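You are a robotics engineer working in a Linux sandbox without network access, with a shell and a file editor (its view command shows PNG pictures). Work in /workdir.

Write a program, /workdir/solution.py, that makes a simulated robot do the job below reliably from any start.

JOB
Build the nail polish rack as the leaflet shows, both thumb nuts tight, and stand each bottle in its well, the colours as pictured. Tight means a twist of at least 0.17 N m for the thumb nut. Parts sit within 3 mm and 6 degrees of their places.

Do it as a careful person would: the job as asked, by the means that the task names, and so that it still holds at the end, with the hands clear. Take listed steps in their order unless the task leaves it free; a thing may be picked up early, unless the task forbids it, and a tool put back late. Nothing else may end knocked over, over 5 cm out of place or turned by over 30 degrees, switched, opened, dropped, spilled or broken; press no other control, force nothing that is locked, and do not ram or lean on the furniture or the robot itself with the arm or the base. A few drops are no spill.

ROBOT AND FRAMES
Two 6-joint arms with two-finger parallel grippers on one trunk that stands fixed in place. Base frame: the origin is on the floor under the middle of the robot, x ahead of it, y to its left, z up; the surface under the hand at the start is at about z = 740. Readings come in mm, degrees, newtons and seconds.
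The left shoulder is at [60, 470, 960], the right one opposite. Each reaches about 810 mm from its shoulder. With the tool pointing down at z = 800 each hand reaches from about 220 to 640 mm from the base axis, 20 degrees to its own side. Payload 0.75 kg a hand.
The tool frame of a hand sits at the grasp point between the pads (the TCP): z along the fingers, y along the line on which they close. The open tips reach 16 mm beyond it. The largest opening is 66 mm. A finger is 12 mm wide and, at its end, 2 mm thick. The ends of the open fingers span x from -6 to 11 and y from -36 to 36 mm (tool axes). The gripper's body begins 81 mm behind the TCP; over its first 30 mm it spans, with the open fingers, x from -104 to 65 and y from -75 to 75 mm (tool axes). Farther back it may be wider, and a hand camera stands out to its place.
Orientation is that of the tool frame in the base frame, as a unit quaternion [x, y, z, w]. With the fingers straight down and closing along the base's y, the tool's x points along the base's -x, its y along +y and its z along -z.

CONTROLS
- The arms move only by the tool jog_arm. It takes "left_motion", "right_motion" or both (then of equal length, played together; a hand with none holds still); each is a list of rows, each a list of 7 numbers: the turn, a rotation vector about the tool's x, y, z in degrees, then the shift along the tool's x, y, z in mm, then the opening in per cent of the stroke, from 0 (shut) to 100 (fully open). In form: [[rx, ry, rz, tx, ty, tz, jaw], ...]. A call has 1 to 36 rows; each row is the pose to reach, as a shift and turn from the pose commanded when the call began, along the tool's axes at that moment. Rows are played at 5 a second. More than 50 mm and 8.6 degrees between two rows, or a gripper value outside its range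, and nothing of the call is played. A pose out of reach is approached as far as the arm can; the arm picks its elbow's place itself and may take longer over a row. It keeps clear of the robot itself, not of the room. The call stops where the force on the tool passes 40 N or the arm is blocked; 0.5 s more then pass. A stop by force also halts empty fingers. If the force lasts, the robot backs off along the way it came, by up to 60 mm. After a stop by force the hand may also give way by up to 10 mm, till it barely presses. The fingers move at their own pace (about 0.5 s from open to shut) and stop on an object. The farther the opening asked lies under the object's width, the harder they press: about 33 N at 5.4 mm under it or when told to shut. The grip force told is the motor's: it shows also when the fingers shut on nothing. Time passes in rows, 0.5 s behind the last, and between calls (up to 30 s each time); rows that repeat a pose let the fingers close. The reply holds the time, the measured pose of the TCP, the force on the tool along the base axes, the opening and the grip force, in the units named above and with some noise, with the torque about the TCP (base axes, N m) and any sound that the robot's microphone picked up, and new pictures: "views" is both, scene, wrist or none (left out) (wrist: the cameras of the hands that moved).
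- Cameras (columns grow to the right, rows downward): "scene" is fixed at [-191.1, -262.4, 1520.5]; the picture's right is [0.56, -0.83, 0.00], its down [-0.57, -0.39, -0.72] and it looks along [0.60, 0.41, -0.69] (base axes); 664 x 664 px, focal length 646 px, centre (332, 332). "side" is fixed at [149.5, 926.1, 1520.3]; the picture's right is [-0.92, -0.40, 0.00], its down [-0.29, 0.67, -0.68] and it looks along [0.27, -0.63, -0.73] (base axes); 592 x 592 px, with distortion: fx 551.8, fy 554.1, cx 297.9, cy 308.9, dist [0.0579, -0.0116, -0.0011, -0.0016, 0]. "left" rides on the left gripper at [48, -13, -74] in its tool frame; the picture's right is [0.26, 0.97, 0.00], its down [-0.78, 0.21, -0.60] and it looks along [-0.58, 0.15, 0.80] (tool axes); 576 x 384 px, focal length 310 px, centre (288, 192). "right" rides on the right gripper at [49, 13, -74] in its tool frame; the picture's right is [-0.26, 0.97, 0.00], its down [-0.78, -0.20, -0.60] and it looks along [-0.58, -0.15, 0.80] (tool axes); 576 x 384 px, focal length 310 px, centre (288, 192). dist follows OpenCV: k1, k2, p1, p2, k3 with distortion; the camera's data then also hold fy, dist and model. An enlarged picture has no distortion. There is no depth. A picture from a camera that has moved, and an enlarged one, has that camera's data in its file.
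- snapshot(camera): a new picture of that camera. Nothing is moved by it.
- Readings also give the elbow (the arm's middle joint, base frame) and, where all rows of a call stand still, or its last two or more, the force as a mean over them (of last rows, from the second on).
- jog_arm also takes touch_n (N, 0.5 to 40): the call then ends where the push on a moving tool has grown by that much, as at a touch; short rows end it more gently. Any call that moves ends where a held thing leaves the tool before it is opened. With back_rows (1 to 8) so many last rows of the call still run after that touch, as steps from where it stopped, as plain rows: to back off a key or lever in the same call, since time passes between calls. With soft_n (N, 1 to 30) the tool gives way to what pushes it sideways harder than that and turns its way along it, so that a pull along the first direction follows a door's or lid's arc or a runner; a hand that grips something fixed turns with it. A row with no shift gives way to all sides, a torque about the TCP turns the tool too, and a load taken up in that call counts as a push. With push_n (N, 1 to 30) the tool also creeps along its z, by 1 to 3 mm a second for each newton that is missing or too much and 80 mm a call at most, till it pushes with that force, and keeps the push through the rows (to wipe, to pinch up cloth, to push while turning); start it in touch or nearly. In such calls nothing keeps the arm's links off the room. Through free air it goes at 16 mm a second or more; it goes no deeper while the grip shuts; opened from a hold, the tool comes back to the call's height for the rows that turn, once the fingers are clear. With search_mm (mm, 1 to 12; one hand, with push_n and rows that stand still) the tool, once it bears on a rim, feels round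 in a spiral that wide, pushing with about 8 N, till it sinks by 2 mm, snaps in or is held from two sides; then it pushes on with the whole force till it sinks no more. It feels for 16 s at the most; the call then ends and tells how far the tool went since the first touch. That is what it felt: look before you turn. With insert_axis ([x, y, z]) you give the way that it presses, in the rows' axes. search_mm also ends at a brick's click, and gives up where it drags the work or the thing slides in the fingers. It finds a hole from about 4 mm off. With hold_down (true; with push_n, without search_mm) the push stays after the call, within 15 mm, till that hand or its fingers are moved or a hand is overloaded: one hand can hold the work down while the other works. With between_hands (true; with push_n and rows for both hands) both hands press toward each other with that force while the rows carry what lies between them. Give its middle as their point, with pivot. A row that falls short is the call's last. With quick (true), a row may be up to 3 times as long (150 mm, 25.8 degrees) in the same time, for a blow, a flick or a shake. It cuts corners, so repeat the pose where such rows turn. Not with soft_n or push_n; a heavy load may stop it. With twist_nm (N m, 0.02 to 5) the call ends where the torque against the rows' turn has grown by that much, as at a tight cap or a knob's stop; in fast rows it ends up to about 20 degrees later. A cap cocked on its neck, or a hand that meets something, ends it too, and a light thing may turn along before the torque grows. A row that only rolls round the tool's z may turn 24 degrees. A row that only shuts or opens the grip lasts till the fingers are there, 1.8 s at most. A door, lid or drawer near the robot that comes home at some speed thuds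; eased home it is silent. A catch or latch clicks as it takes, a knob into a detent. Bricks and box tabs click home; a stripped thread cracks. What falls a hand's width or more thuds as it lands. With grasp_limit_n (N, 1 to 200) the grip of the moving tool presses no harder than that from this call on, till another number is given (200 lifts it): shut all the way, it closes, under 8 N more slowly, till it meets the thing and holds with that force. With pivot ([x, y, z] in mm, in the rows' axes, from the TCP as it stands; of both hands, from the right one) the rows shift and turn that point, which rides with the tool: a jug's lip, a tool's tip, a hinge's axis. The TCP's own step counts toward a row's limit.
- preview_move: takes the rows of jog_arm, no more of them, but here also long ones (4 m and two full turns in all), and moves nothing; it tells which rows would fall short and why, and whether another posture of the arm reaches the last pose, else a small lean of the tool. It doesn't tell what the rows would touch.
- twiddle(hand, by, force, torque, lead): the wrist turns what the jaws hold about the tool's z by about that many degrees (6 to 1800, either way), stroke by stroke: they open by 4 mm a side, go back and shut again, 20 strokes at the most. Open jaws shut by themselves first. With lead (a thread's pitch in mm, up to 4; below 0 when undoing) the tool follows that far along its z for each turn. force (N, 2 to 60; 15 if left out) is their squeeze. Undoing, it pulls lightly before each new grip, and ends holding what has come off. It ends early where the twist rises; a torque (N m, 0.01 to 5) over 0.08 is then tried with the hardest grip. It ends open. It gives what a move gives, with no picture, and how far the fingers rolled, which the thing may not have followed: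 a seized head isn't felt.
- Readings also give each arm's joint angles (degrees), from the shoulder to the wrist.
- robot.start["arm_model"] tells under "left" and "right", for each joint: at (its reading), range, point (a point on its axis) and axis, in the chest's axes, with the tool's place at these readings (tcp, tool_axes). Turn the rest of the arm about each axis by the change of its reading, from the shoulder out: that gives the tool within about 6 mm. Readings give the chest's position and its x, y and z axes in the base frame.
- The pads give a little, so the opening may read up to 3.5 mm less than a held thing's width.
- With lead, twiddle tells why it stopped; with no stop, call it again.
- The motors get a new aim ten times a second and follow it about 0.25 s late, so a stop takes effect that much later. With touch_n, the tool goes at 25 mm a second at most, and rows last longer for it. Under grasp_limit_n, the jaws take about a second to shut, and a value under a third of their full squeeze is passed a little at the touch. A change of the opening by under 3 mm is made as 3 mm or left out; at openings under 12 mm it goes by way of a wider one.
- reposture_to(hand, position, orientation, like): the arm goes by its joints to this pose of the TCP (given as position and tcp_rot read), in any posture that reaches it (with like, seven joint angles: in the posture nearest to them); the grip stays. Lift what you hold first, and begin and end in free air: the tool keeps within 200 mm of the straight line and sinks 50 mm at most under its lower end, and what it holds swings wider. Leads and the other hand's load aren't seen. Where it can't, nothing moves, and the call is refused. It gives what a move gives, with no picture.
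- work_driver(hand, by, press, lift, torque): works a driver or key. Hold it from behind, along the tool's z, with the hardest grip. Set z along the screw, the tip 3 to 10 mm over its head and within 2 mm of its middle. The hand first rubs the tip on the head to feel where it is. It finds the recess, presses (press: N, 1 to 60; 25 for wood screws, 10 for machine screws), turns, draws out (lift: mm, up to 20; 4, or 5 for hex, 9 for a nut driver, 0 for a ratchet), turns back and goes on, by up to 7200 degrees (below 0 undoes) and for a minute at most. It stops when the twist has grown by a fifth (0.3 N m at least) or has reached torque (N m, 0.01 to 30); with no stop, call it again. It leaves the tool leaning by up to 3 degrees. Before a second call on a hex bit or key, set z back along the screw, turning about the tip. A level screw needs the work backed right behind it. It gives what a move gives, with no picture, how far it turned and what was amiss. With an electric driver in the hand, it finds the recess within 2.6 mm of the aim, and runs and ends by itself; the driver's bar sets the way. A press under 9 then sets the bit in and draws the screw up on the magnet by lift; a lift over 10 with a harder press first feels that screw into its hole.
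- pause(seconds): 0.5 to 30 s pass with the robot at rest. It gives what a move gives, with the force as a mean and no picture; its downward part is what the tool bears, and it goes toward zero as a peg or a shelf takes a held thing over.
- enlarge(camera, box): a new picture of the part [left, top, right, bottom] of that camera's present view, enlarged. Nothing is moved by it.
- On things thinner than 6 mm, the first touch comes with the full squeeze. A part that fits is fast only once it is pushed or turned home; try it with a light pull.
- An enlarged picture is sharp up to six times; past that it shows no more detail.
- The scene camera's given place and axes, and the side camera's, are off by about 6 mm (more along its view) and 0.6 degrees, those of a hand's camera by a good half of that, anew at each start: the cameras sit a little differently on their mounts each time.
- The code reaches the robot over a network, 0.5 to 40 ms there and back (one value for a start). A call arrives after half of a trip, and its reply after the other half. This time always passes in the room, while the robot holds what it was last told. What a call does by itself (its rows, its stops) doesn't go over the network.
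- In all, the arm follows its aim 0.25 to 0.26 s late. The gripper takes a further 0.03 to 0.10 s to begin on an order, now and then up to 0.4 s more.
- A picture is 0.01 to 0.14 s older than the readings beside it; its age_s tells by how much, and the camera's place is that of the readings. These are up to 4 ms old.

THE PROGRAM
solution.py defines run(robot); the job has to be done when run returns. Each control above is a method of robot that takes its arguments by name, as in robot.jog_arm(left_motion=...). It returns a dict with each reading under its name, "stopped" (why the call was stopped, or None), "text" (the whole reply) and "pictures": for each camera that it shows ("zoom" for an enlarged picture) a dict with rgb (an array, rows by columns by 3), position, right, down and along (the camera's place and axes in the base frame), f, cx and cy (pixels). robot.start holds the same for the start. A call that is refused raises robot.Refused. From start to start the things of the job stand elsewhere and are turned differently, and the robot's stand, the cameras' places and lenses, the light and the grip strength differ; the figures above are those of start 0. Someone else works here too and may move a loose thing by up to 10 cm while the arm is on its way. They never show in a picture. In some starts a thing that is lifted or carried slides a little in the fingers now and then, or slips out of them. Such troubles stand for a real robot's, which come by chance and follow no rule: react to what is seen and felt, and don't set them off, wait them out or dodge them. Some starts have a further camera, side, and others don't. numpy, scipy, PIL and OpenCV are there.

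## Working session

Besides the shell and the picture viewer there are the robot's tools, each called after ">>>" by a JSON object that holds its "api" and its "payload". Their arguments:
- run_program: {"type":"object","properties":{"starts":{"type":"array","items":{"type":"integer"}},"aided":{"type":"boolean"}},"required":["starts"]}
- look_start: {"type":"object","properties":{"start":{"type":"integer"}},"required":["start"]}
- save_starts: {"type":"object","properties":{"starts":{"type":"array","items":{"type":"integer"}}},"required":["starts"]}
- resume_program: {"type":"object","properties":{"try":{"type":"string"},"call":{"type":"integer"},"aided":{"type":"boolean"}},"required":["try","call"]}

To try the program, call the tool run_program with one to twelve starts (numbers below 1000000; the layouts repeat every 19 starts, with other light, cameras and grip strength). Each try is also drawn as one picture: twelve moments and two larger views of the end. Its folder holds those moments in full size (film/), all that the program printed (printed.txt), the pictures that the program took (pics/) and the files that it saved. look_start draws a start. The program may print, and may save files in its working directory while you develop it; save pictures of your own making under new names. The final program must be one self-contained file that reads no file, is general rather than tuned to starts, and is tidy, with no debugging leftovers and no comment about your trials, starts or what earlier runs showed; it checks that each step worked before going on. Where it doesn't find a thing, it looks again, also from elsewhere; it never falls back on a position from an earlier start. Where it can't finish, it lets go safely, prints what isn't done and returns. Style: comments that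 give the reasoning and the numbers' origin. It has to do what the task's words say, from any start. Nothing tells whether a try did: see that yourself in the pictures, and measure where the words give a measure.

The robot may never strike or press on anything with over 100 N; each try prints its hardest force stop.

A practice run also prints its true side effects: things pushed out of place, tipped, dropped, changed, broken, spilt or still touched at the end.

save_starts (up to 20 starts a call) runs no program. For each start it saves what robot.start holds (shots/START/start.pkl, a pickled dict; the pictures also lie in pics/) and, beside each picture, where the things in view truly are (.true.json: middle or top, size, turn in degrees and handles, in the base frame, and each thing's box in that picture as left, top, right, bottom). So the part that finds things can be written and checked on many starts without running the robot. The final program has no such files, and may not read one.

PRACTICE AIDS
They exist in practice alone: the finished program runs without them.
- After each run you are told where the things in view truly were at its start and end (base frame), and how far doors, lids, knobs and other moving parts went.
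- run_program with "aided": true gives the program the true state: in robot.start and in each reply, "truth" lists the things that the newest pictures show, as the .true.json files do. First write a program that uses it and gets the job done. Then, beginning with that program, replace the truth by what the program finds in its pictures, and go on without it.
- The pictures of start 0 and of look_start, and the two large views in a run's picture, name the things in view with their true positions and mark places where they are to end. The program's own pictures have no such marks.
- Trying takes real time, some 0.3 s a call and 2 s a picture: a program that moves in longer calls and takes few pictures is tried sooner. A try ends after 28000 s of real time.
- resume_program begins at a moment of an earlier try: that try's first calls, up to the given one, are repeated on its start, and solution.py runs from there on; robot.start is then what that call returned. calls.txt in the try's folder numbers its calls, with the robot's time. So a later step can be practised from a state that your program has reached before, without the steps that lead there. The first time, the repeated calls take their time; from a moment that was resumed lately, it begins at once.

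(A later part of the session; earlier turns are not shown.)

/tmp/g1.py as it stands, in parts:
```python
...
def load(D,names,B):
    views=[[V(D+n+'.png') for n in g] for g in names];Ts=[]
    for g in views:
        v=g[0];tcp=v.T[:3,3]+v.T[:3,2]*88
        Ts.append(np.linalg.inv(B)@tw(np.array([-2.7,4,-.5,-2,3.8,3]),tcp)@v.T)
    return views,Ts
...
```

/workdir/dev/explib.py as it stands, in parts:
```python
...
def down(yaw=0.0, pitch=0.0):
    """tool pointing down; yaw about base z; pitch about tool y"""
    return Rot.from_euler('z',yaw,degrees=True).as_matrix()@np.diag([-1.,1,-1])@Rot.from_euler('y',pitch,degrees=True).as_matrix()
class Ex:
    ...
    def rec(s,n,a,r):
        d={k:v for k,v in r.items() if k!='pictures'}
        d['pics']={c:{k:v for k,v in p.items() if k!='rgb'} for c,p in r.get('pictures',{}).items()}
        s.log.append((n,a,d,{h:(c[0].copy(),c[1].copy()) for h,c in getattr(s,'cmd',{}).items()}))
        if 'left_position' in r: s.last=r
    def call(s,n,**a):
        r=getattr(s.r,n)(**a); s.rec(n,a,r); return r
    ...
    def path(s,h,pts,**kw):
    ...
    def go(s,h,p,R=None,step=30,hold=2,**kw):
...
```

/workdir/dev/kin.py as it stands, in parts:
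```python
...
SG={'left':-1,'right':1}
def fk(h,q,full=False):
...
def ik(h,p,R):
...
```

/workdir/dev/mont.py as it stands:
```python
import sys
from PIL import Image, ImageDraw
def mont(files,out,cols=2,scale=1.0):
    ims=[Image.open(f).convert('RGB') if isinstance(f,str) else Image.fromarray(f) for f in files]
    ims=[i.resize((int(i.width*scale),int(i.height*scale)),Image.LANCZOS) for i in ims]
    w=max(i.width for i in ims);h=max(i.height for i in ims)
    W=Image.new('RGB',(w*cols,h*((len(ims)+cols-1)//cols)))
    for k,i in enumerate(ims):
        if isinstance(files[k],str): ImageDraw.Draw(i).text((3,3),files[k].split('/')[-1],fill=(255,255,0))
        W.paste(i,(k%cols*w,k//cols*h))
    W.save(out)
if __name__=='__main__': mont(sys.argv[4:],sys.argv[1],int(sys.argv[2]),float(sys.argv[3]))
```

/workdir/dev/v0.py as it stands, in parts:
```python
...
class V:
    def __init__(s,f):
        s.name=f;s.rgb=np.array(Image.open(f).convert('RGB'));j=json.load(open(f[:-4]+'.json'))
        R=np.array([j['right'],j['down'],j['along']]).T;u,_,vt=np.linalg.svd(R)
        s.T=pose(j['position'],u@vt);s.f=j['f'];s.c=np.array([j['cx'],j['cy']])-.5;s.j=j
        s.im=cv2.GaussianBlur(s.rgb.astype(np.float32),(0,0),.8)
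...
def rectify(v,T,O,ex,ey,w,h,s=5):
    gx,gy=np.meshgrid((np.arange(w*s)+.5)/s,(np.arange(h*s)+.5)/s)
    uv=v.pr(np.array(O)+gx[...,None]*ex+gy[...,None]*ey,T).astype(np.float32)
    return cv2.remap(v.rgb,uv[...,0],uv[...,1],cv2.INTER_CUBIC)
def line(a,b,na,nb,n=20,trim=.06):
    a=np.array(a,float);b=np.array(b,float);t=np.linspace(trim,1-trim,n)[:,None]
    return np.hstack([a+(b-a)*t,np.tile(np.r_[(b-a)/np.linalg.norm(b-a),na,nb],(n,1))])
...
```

```bash
cd /workdir; cat > /tmp/g4.py <<'E'
import sys; sys.path.insert(0,'/workdir/dev')
from v0 import *
from mont import mont
import pickle
for s in range(19,38):
    d=pickle.load(open(f'/workdir/shots/{s}/start.pkl','rb'));d0=pickle.load(open(f'/workdir/shots/{s-19}/start.pkl','rb'))
    t=json.load(open(f'/workdir/shots/{s}/pics/000_scene.true.json'))['things'][0]
    print(s,list(d['pictures'])[3:],d['pictures']['scene']['position']-d0['pictures']['scene']['position'],d['pictures']['scene']['f']-d0['pictures']['scene']['f'],d['pictures']['side']['position'] if 'side' in d['pictures'] else '',d['pictures']['side']['model'] if 'side' in d['pictures'] and 'model' in d['pictures']['side'] else '',t['centre'],t['yaw'],np.array(d['left_position'])-d0['left_position'])
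ims=[]
for s in range(19):
    v=V(f'/workdir/shots/{s}/pics/000_scene.png')
    im=rectify(v,None,(900,800,740),np.array([0,-1.,0]),np.array([-1.,0,0]),1400,800,1).copy()
    for x in range(100,900,100): cv2.line(im,(0,900-x),(1400,900-x),(0,255,0),1);cv2.putText(im,str(x),(2,900-x),0,1,(255,255,0),2)
    for y in range(-600,800,200): cv2.line(im,(800-y,0),(800-y,800),(0,255,0),2 if y==0 else 1)
    for y in(470,-470): cv2.circle(im,(800-y,840),570,(255,0,255),2)
    cv2.putText(im,str(s),(1250,60),0,2,(255,255,255),4)
    ims.append(im)
mont(ims,'/tmp/a.png',4,.35)
E
cd /tmp; python3 g4.py
```

```text
19 ['side'] [-59.9 -36.1 -98.2] -46.30000000000007 [ 139.2  995.3 1422. ] radial [346.0, 21.0, 751.0] 7.0 [ 60.4  95.4 -14.7]
20 ['side'] [ 724.1 1237.5 -373.7] -266.80000000000007 [-137.7  486.2 1609.4] radial [419.0, 106.0, 751.0] -3.0 [-26.9  59.3  65.3]
21 ['side'] [-241.2  -22.2 -239. ] 11.599999999999909 [ 187.3 1267.  1624.8] radial [461.0, 119.0, 751.0] 99.0 [-16.3  28.9  25.7]
22 ['side'] [ 702.2 -178.3 -594.1] -285.30000000000007 [ -600.2 -1181.2  2287.7] radial [517.0, 83.0, 751.0] 93.0 [-74.1 -76.1  25.8]
23 ['side'] [ -48.5 -486.4 -634.5] -238.80000000000007 [-240.2 -373.4 1542.2] radial [523.0, -9.0, 751.0] -68.0 [ 0.9 -1.8 21.5]
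24 ['side'] [-695.5  654.8 -125.1] 260.1 [ 731.6  867.3 1401.2] radial [403.0, 100.0, 751.0] -90.0 [  75.7   -9.7 -101.6]
25 ['side'] [ -828.9 -1414.9   430.2] 254.20000000000005 [-223.3  747.7 1913.8] radial [439.0, 56.0, 751.0] 92.0 [ 25.   34.6 -11.1]
26 ['side'] [430.   66.6  56.6] -44.40000000000009 [ 191.   797.9 1545.8] radial [464.0, -63.0, 751.0] 176.0 [ 63.2  11.6 -41. ]
27 ['side'] [ 70.8 -47.7 -26.3] 13.399999999999977 [ 612.   894.9 1649.1] radial [444.0, 66.0, 751.0] -91.0 [30.5 76.6 -2.2]
28 ['side'] [-677.1   23.1   68.7] -3.0 [ 819.4  728.2 1502. ] radial [430.0, -10.0, 751.0] -80.0 [-11.6  36.7 -10.1]
29 ['side'] [-1240.7 -1334.1   472.4] 322.70000000000005 [ 616.  -657.1 1511.2] radial [500.0, 87.0, 751.0] -166.0 [ 42.9  70.  -52. ]
30 ['side'] [ -245.  -1305.9   301.2] 335.5 [ 828.  -419.6 1690.7] radial [535.0, 14.0, 751.0] -38.0 [-3.4 15.3  7.9]
31 ['side'] [ 551.3 -179.3   95.1] 0.3000000000000682 [-135.9  756.6 2045.7] radial [344.0, 20.0, 751.0] -121.0 [-7.2 34.1 43.5]
32 ['side'] [-417.7  236.9  143.1] 0.0 [ 729.1 -450.5 1568.4] radial [443.0, 122.0, 751.0] -89.0 [ 34.9 118.2  32.8]
33 ['side'] [-590.1 1269.3 -247.9] 161.10000000000002 [  35.8 1340.4 1716.2] radial [580.0, -22.0, 751.0] 92.0 [ -6.8  29.8 -14.3]
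34 ['side'] [  540.6 -1336.7   211.5] -104.5 [-253.9  734.6 1850.1] radial [414.0, -2.0, 751.0] -89.0 [ -7.3  33.6 -37.6]
35 ['side'] [ -808.8 -1375.3    80.1] 229.20000000000005 [ 144.1 1610.7 1728.2] radial [482.0, 79.0, 751.0] -87.0 [ 43.7  55.7 -40.3]
36 ['side'] [-144.1  322.3 -129.6] 44.30000000000007 [-268.6  824.2 2333.1] radial [423.0, -54.0, 751.0] 83.0 [ 14.9 -48.1  -1.1]
37 ['side'] [  746.6 -1115.9  -340.8] -310.0 [  95.1 -699.9 1906.9] radial [502.0, 0.0, 751.0] -90.0 [  1.6 -11.8 -13.7]
```

View /tmp/a.png

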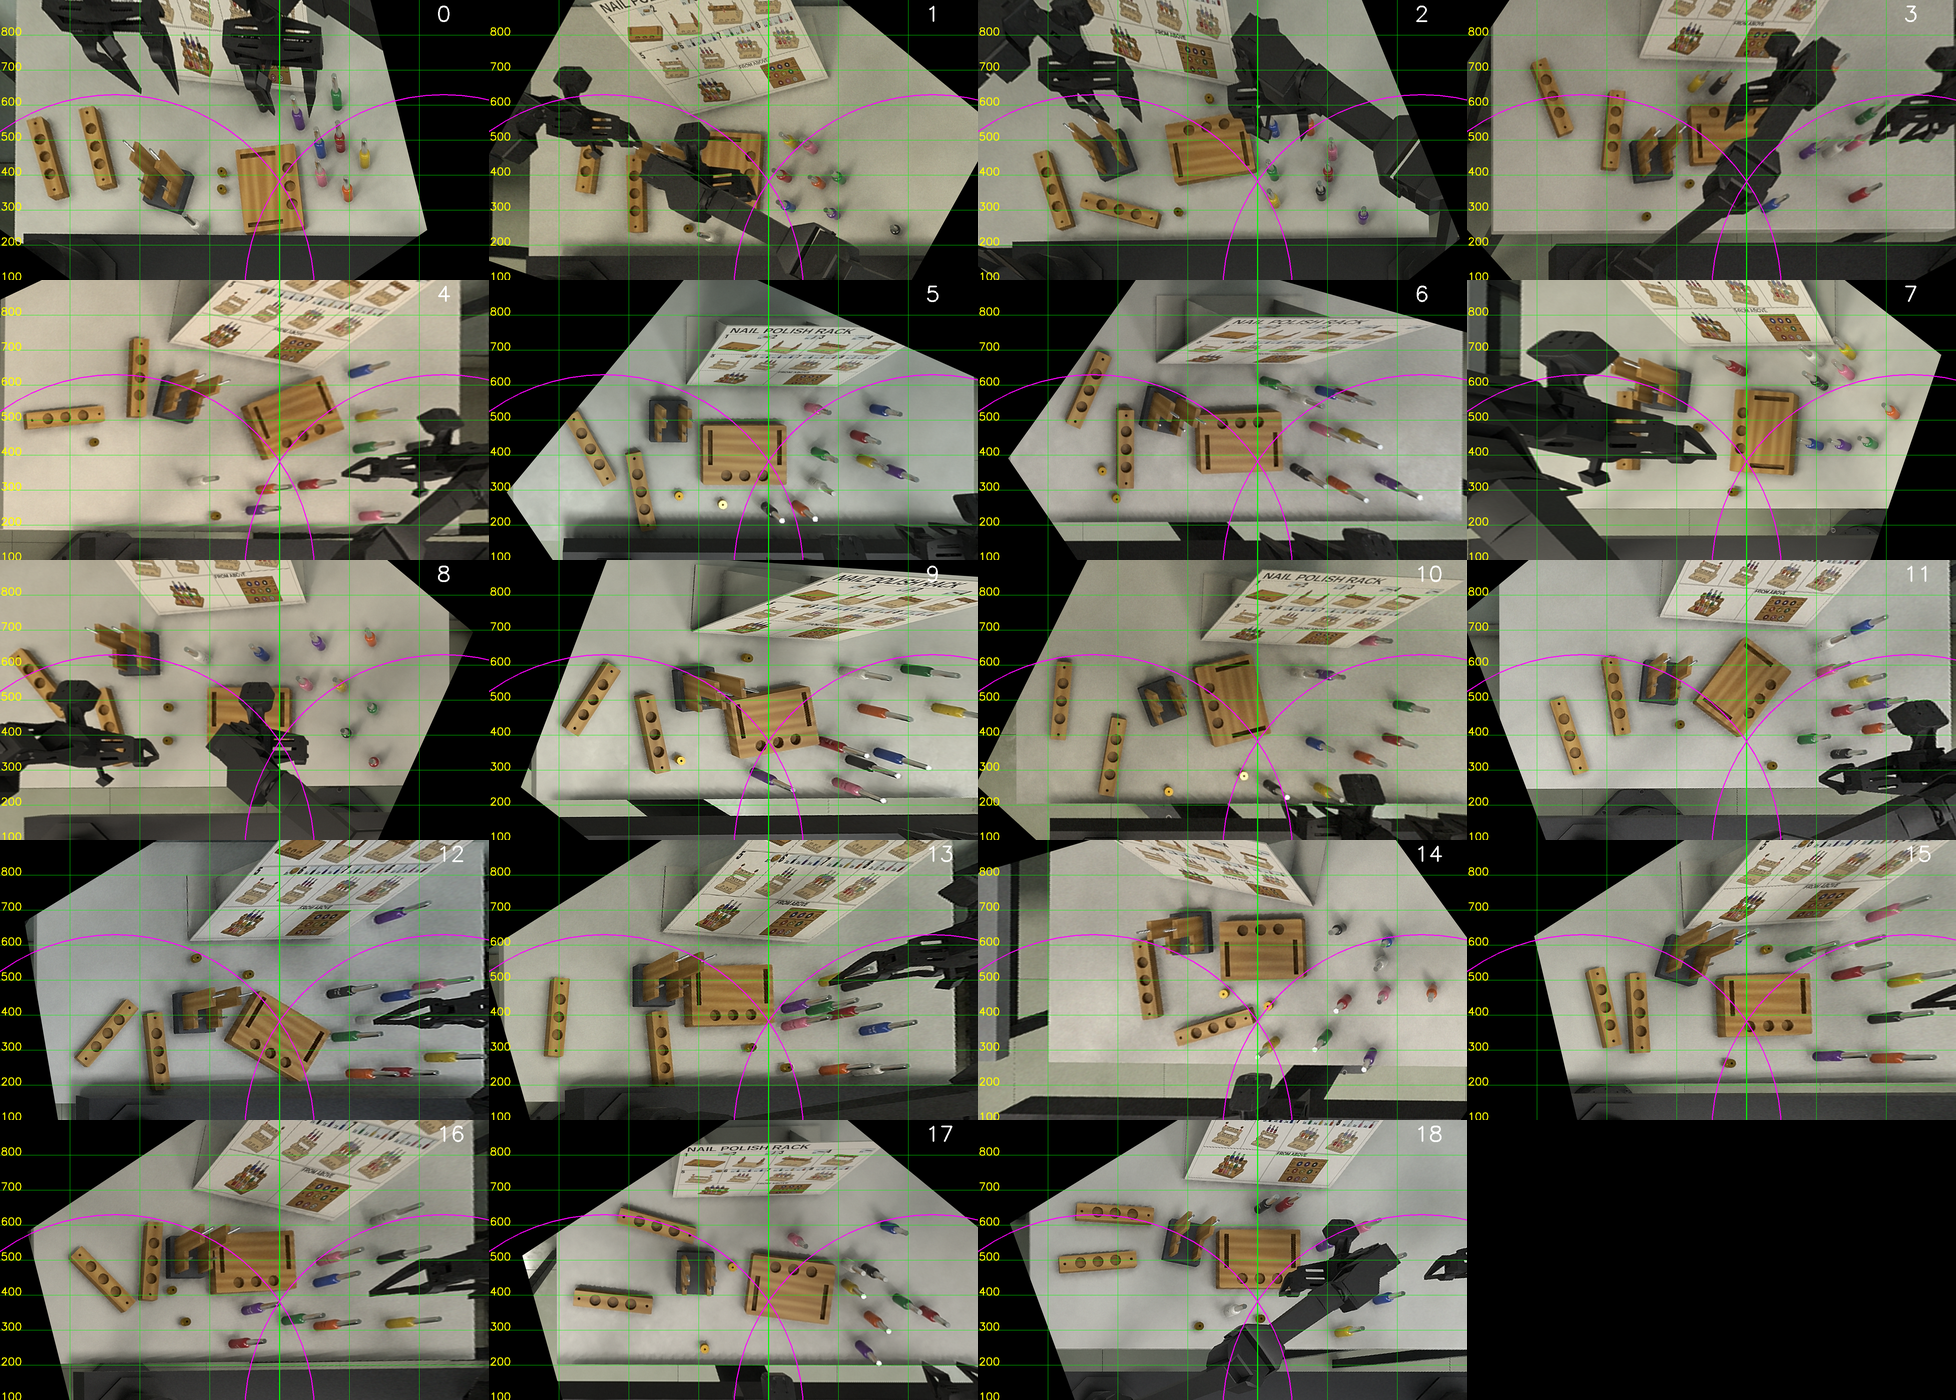

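```bash
cd /workdir; cat > dev/e3.py <<'E'
import time,os
def main(e):
    t=time.time()
    b=np.array([x for x in e.last['truth'] if x['name']=='rack base'][0]['centre'])
    park={'left':[300,480,1020],'right':[300,-480,1020]}
    rng=np.random.default_rng(1)
    e.go('right',park['right'],down(0),step=45)
    for h in('left','right'):
        s=SG[h];sh=np.array([60,-470*s]);az=np.degrees(np.arctan2(*(b[:2]-sh)[::-1]))
        n=0
        while n<13:
            yaw=az+rng.uniform(-60,60);tilt=rng.choice([0,0,-15,-30,10]);R=down(yaw,tilt)
            look=R@[-.4,0,.9];p=b+rng.uniform(-30,30,3)*[1,1,0]-look*rng.uniform(150,300)
            q=ik(h,p,R)
            if q is None or q[2]<38 or q[4]<15 or p[2]<900 or p[0]<230 or p[0]>480: continue
            if any(ik(h,e.cmd[h][0]*(1-k)+p*k,e.cmd[h][1]@Rot.from_rotvec(Rot.from_matrix(e.cmd[h][1].T@R).as_rotvec()*k).as_matrix()) is None for k in np.linspace(0,1,9)): continue
            n+=1
            e.go(h,p,R,step=45,hold=4,views='wrist')
            if n in(3,8):
                for sg in(1,-1):
                    e.path(h,[fk(h,q+sg*np.array([2,-3,-2,3,3,3]))]*3+[fk(h,q)]*6,views='wrist')
        e.go(h,park[h],down(0),step=45)
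    if abs(b[0]-482)<3:
        e.go('left',[400,330,950],down(-90),step=45)
        cam=e.last; 
        S=e.r.start['pictures']['scene']
        def box(p,w):
            d=np.array(p)-S['position'];u=S['cx']+S['f']*(d@S['right'])/(d@S['along']);v=S['cy']+S['f']*(d@S['down'])/(d@S['along'])
            return [int(max(0,u-w)),int(max(0,v-w)),int(min(664,u+w)),int(min(664,v+w))]
        for y,ti,j in((-80,0,100),(10,0,100),(10,0,25),(-80,-40,25),(100,0,25)):
            e.jaw['left']=j;e.go('left',[450,250,930],down(y,ti),step=45)
            e.call('enlarge',camera='scene',box=box(e.cmd['left'][0]-e.cmd['left'][1][:,2]*80,130))
    print(time.time()-t)
E
cat dev/kin.py dev/explib.py dev/e3.py > solution.py
```

```text
(no output)
```

>>> {"api": "run_program", "payload": {"starts": [16,5], "aided": true}}

```text
start 16: the program ran to its end; ended at 107 s after 48 calls; force stops 0; side effects: none; picture: runs/007_start16/film.png
truly, at the start (base frame, mm): rack base middle [482.0, 79.0, 751.0], turned -87.0 degrees; stepped rack side middle [500.0, 298.0, 804.0], turned -90.0 degrees; rack tier middle [488.0, 368.0, 749.0], turned -5.0 degrees; stepped rack side middle [500.0, 232.0, 804.0], turned -90.0 degrees; rack tier middle [437.0, 508.0, 749.0], turned 44.0 degrees; red nail polish middle [252.0, 122.0, 779.0], turned -121.0 degrees; pink nail polish middle [490.0, -138.0, 779.0], turned -144.0 degrees; white nail polish middle [606.0, -299.0, 779.0], turned -172.0 degrees; orange nail polish middle [301.0, -129.0, 779.0], turned 168.0 degrees; yellow nail polish middle [306.0, -344.0, 779.0], turned -33.0 degrees; green nail polish middle [318.0, -34.0, 779.0], turned 27.0 degrees; blue nail polish middle [428.0, -128.0, 779.0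], turned 73.0 degrees; purple nail polish middle [349.0, 84.0, 779.0], turned -159.0 degrees; black nail polish middle [493.0, -318.0, 779.0], turned 51.0 degrees; thumb nut middle [406.0, 306.0, 746.0], turned -101.0 degrees; thumb nut middle [316.0, 267.0, 746.0], turned 138.0 degrees
truly, at the end (base frame, mm): rack base middle [482.0, 79.0, 751.0], turned -87.0 degrees; stepped rack side middle [500.0, 298.0, 804.0], turned -90.0 degrees; rack tier middle [488.0, 368.0, 749.0], turned -5.0 degrees; stepped rack side middle [500.0, 232.0, 804.0], turned -90.0 degrees; rack tier middle [437.0, 508.0, 749.0], turned 44.0 degrees; red nail polish middle [252.0, 122.0, 779.0], turned -121.0 degrees; pink nail polish middle [490.0, -138.0, 779.0], turned -144.0 degrees; white nail polish middle [606.0, -299.0, 779.0], turned -172.0 degrees; orange nail polish middle [301.0, -129.0, 779.0], turned 168.0 degrees; yellow nail polish middle [306.0, -344.0, 779.0], turned -33.0 degrees; green nail polish middle [318.0, -34.0, 779.0], turned 27.0 degrees; blue nail polish middle [428.0, -128.0, 779.0], turned 73.0 degrees; purple nail polish middle [349.0, 84.0, 779.0], turned -159.0 degrees; black nail polish middle [493.0, -318.0, 779.0], turned 51.0 degrees; thumb nut middle [406.0, 306.0, 746.0], turned -101.0 degrees; thumb nut middle [316.0, 267.0, 746.0], turned 138.0 degrees
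134.45574069023132

start 5: the program ran to its end; ended at 89 s after 37 calls; force stops 0; side effects: none; picture: runs/007_start5/film.png
truly, at the start (base frame, mm): rack base middle [403.0, 100.0, 751.0], turned -90.0 degrees; stepped rack side middle [496.0, 341.0, 804.0], turned -90.0 degrees; rack tier middle [299.0, 386.0, 749.0], turned 11.0 degrees; stepped rack side middle [495.0, 275.0, 804.0], turned -90.0 degrees; rack tier middle [419.0, 527.0, 749.0], turned 29.0 degrees; red nail polish middle [454.0, -218.0, 779.0], turned -2.0 degrees; pink nail polish middle [531.0, -90.0, 779.0], turned 92.0 degrees; white nail polish middle [321.0, -101.0, 779.0], turned 134.0 degrees; orange nail polish middle [255.0, -53.0, 779.0], turned 62.0 degrees; yellow nail polish middle [386.0, -236.0, 779.0], turned 55.0 degrees; green nail polish middle [406.0, -108.0, 779.0], turned -51.0 degrees; blue nail polish middle [526.0, -272.0, 779.0], turned -15.0 degrees; purple nail polish middle [357.0, -314.0, 779.0], turned 71.0 degrees; black nail polish middle [250.0, 32.0, 779.0], turned 167.0 degrees; thumb nut middle [261.0, 157.0, 746.0], turned 177.0 degrees; thumb nut middle [285.0, 279.0, 746.0], turned 9.0 degrees
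truly, at the end (base frame, mm): rack base middle [403.0, 100.0, 751.0], turned -90.0 degrees; stepped rack side middle [496.0, 341.0, 804.0], turned -90.0 degrees; rack tier middle [299.0, 386.0, 749.0], turned 11.0 degrees; stepped rack side middle [495.0, 275.0, 804.0], turned -90.0 degrees; rack tier middle [419.0, 527.0, 749.0], turned 29.0 degrees; red nail polish middle [454.0, -218.0, 779.0], turned -2.0 degrees; pink nail polish middle [531.0, -90.0, 779.0], turned 92.0 degrees; white nail polish middle [321.0, -101.0, 779.0], turned 134.0 degrees; orange nail polish middle [255.0, -53.0, 779.0], turned 62.0 degrees; yellow nail polish middle [386.0, -236.0, 779.0], turned 55.0 degrees; green nail polish middle [406.0, -108.0, 779.0], turned -51.0 degrees; blue nail polish middle [526.0, -272.0, 779.0], turned -15.0 degrees; purple nail polish middle [357.0, -314.0, 779.0], turned 71.0 degrees; black nail polish middle [250.0, 32.0, 779.0], turned 167.0 degrees; thumb nut middle [261.0, 157.0, 746.0], turned 177.0 degrees; thumb nut middle [285.0, 279.0, 746.0], turned 9.0 degrees
111.41332054138184
```

```bash
cd /workdir; ls -d runs/*; python3 dev/mont.py /tmp/a.png 3 1 runs/006_start16/pics/*zoom.png
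```

```text
runs/002_start1
runs/002_start16
runs/002_start8
runs/003_start16
runs/004_start16
runs/005_start16
runs/007_start16
runs/007_start5Traceback (most recent call last):
  File "/workdir/dev/mont.py", line 12, in <module>
    if __name__=='__main__': mont(sys.argv[4:],sys.argv[1],int(sys.argv[2]),float(sys.argv[3]))
                             ~~~~^^^^^^^^^^^^^^^^^^^^^^^^^^^^^^^^^^^^^^^^^^^^^^^^^^^^^^^^^^^^^^
  File "/workdir/dev/mont.py", line 4, in mont
    ims=[Image.open(f).convert('RGB') if isinstance(f,str) else Image.fromarray(f) for f in files]
         ~~~~~~~~~~^^^
    fp = builtins.open(filename, "rb")
FileNotFoundError: [Errno 2] No such file or directory: 'runs/006_start16/pics/*zoom.png'
```

View /tmp/a.png

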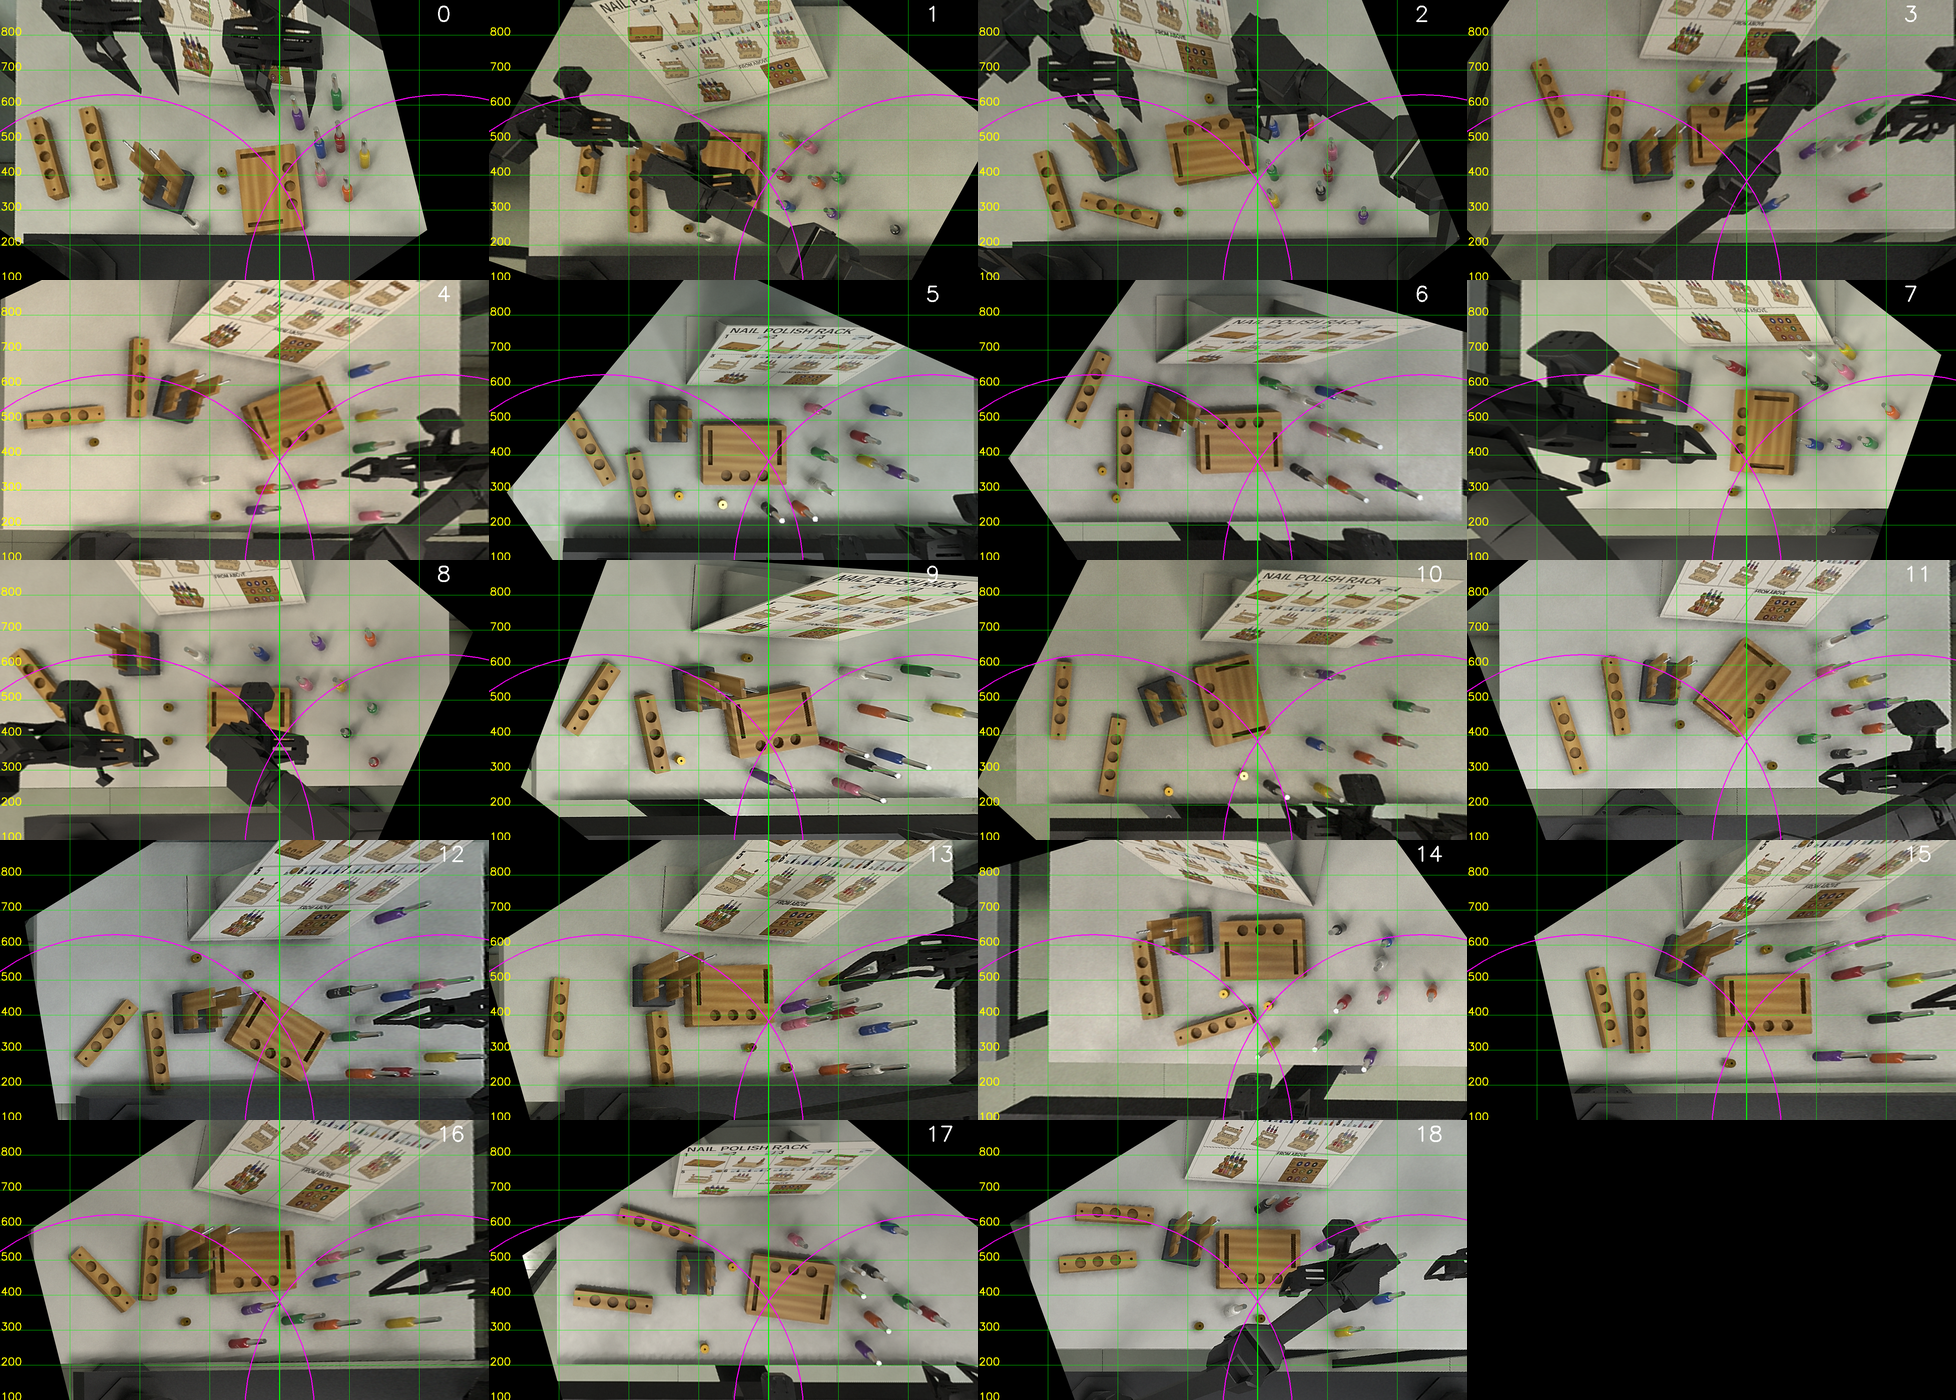

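```bash
cd /workdir; ls; ls dev runs; cat dev/kin.py dev/explib.py; ls runs/007_start16/pics | head -80
```

```text
dev
pics
runs
shots
solution.py
start0
dev:
e1.py
e2.py
e3.py
explib.py
kin.py
mont.py
v0.py

runs:
002_start1
002_start16
002_start8
003_start16
004_start16
005_start16
007_start16
007_start5
import numpy as np, math
from scipy.spatial.transform import Rotation as Rot
def rx(a):
    c,s=math.cos(a),math.sin(a); return np.array([[1,0,0],[0,c,-s],[0,s,c]])
def ry(a):
    c,s=math.cos(a),math.sin(a); return np.array([[c,0,s],[0,1,0],[-s,0,c]])
def rz(a):
    c,s=math.cos(a),math.sin(a); return np.array([[c,-s,0],[s,c,0],[0,0,1]])
SG={'left':-1,'right':1}
def fk(h,q,full=False):
    s=SG[h]; a=np.radians(q)
    sh=np.array([60,-470*s,960.])
    R1=rz(s*a[0]); R2=R1@ry(a[1]); el=sh+R2@[59.55,0,300]
    R3=R2@ry(a[2]); wr=el+R3@[0,0,300]
    R4=R3@rz(s*a[3]); R5=R4@ry(a[4]); R6=R5@rz(s*a[5])
    p=wr+R6@[0,0,199.8]
    if full: return p,R6,[sh,sh,el,wr,wr,wr],[s*R1[:,2],R1[:,1],R2[:,1],s*R3[:,2],R4[:,1],s*R5[:,2]]
    return p,R6
def jac(h,q):
    p,R,P,A=fk(h,q,True)
    return np.array([np.r_[np.cross(a,p-o),a] for o,a in zip(P,A)]).T
def ik(h,p,R):
    s=SG[h]; w=np.array(p)-199.8*R[:,2]-[60,-470*s,960.]
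    az=math.atan2(w[1],w[0]); r=math.hypot(w[0],w[1]); d=math.hypot(r,w[2]); L=math.hypot(59.55,300); off=math.atan2(59.55,300)
    c=(d*d-L*L-300**2)/(2*L*300)
    if abs(c)>1: return None
    b=math.acos(c); up=math.atan2(r,w[2])-math.atan2(300*math.sin(b),L+300*math.cos(b))
    q2=up-off; q3=b+off
    M=(rz(az)@ry(q2+q3)).T@R
    q5=math.acos(np.clip(M[2,2],-1,1)); q4=math.atan2(M[1,2],M[0,2]); q6=math.atan2(M[2,1],-M[2,0])
    return np.degrees([s*az,q2,q3,s*q4,q5,s*q6])
def q_of(d,h): return np.delete(np.array(d[h+'_joint angles']),2)
import numpy as np, pickle, math
from scipy.spatial.transform import Rotation as Rot
def down(yaw=0.0, pitch=0.0):
    """tool pointing down; yaw about base z; pitch about tool y"""
    return Rot.from_euler('z',yaw,degrees=True).as_matrix()@np.diag([-1.,1,-1])@Rot.from_euler('y',pitch,degrees=True).as_matrix()
class Ex:
    def __init__(s,robot):
        s.r=robot; s.last=robot.start; s.log=[]; s.rec('start',{},robot.start)
        s.cmd={h:s.pose(h) for h in('left','right')}
        s.jaw={'left':100,'right':100}
    def rec(s,n,a,r):
        d={k:v for k,v in r.items() if k!='pictures'}
        d['pics']={c:{k:v for k,v in p.items() if k!='rgb'} for c,p in r.get('pictures',{}).items()}
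        s.log.append((n,a,d,{h:(c[0].copy(),c[1].copy()) for h,c in getattr(s,'cmd',{}).items()}))
        if 'left_position' in r: s.last=r
    def call(s,n,**a):
        r=getattr(s.r,n)(**a); s.rec(n,a,r); return r
    def pose(s,h):
        return np.array(s.last[h+'_position']),Rot.from_quat(s.last[h+'_tcp_rot']).as_matrix()
    def path(s,h,pts,**kw):
        p0,R0=s.cmd[h]; rows=[]
        out=[]; a,A=p0,R0
        for p,R in pts:
            p=np.array(p,float); rv=Rot.from_matrix(A.T@R).as_rotvec()
            n=max(1,math.ceil(max(np.linalg.norm(p-a)/48,np.degrees(np.linalg.norm(rv))/8.4)))
            out+=[(a+(p-a)*k/n,A@Rot.from_rotvec(rv*k/n).as_matrix()) for k in range(1,n+1)]; a,A=p,R
        pts=out
        for p,R in pts:
            rows.append([*map(float,Rot.from_matrix(R0.T@R).as_rotvec(degrees=True)),*map(float,R0.T@(np.array(p)-p0)),s.jaw[h]])
        s.cmd[h]=(np.array(pts[-1][0],float),pts[-1][1])
        return s.call('jog_arm',**{h+'_motion':rows},**kw)
    def go(s,h,p,R=None,step=30,hold=2,**kw):
        p0,R0=s.cmd[h]; p=np.array(p,float)
        if R is None:R=R0
        rv=Rot.from_matrix(R0.T@R).as_rotvec()
        n=max(1,math.ceil(max(np.linalg.norm(p-p0)/step,np.degrees(np.linalg.norm(rv))/8)))
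        pts=[(p0+(p-p0)*k/n,R0@Rot.from_rotvec(rv*k/n).as_matrix()) for k in range(1,n+1)]
        pts+=[pts[-1]]*hold
        while pts:
            r=s.path(h,pts[:36],**(kw if len(pts)<=36 else {})); pts=pts[36:]
        return r
    def show(s,h,tag=''):
        p,R=s.pose(h); c,C=s.cmd[h]
        print(tag,'t',s.last['time'],'cmd',c.round(1),'err',(p-c).round(1),'rot',Rot.from_matrix(R@C.T).as_rotvec(degrees=True).round(2),'F',s.last[h+'_contact_force'],'q',s.last[h+'_joint angles'],s.last['stopped'] or '')
    def save(s): pickle.dump(s.log,open('log.pkl','wb'))

def run(robot):
    np.set_printoptions(suppress=True,linewidth=200,precision=2)
    e=Ex(robot)
    try: main(e)
    finally: e.save()
000_left.json
000_left.png
000_right.json
000_right.png
000_scene.json
000_scene.png
000_side.json
000_side.png
002_left.json
002_left.png
004_left.json
004_left.png
005_left.json
005_left.png
006_left.json
006_left.png
008_left.json
008_left.png
009_left.json
009_left.png
010_left.json
010_left.png
012_left.json
012_left.png
013_left.json
013_left.png
015_left.json
015_left.png
016_left.json
016_left.png
017_left.json
017_left.png
019_left.json
019_left.png
020_left.json
020_left.png
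021_left.json
021_left.png
023_left.json
023_left.png
024_left.json
024_left.png
027_right.json
027_right.png
028_right.json
028_right.png
030_right.json
030_right.png
031_right.json
031_right.png
032_right.json
032_right.png
034_right.json
034_right.png
035_right.json
035_right.png
036_right.json
036_right.png
038_right.json
038_right.png
039_right.json
039_right.png
040_right.json
040_right.png
042_right.json
042_right.png
043_right.json
043_right.png
044_right.json
044_right.png
046_right.json
046_right.png
047_right.json
047_right.png
048_right.json
048_right.png
054_zoom.json
054_zoom.png
056_zoom.json
056_zoom.png
```

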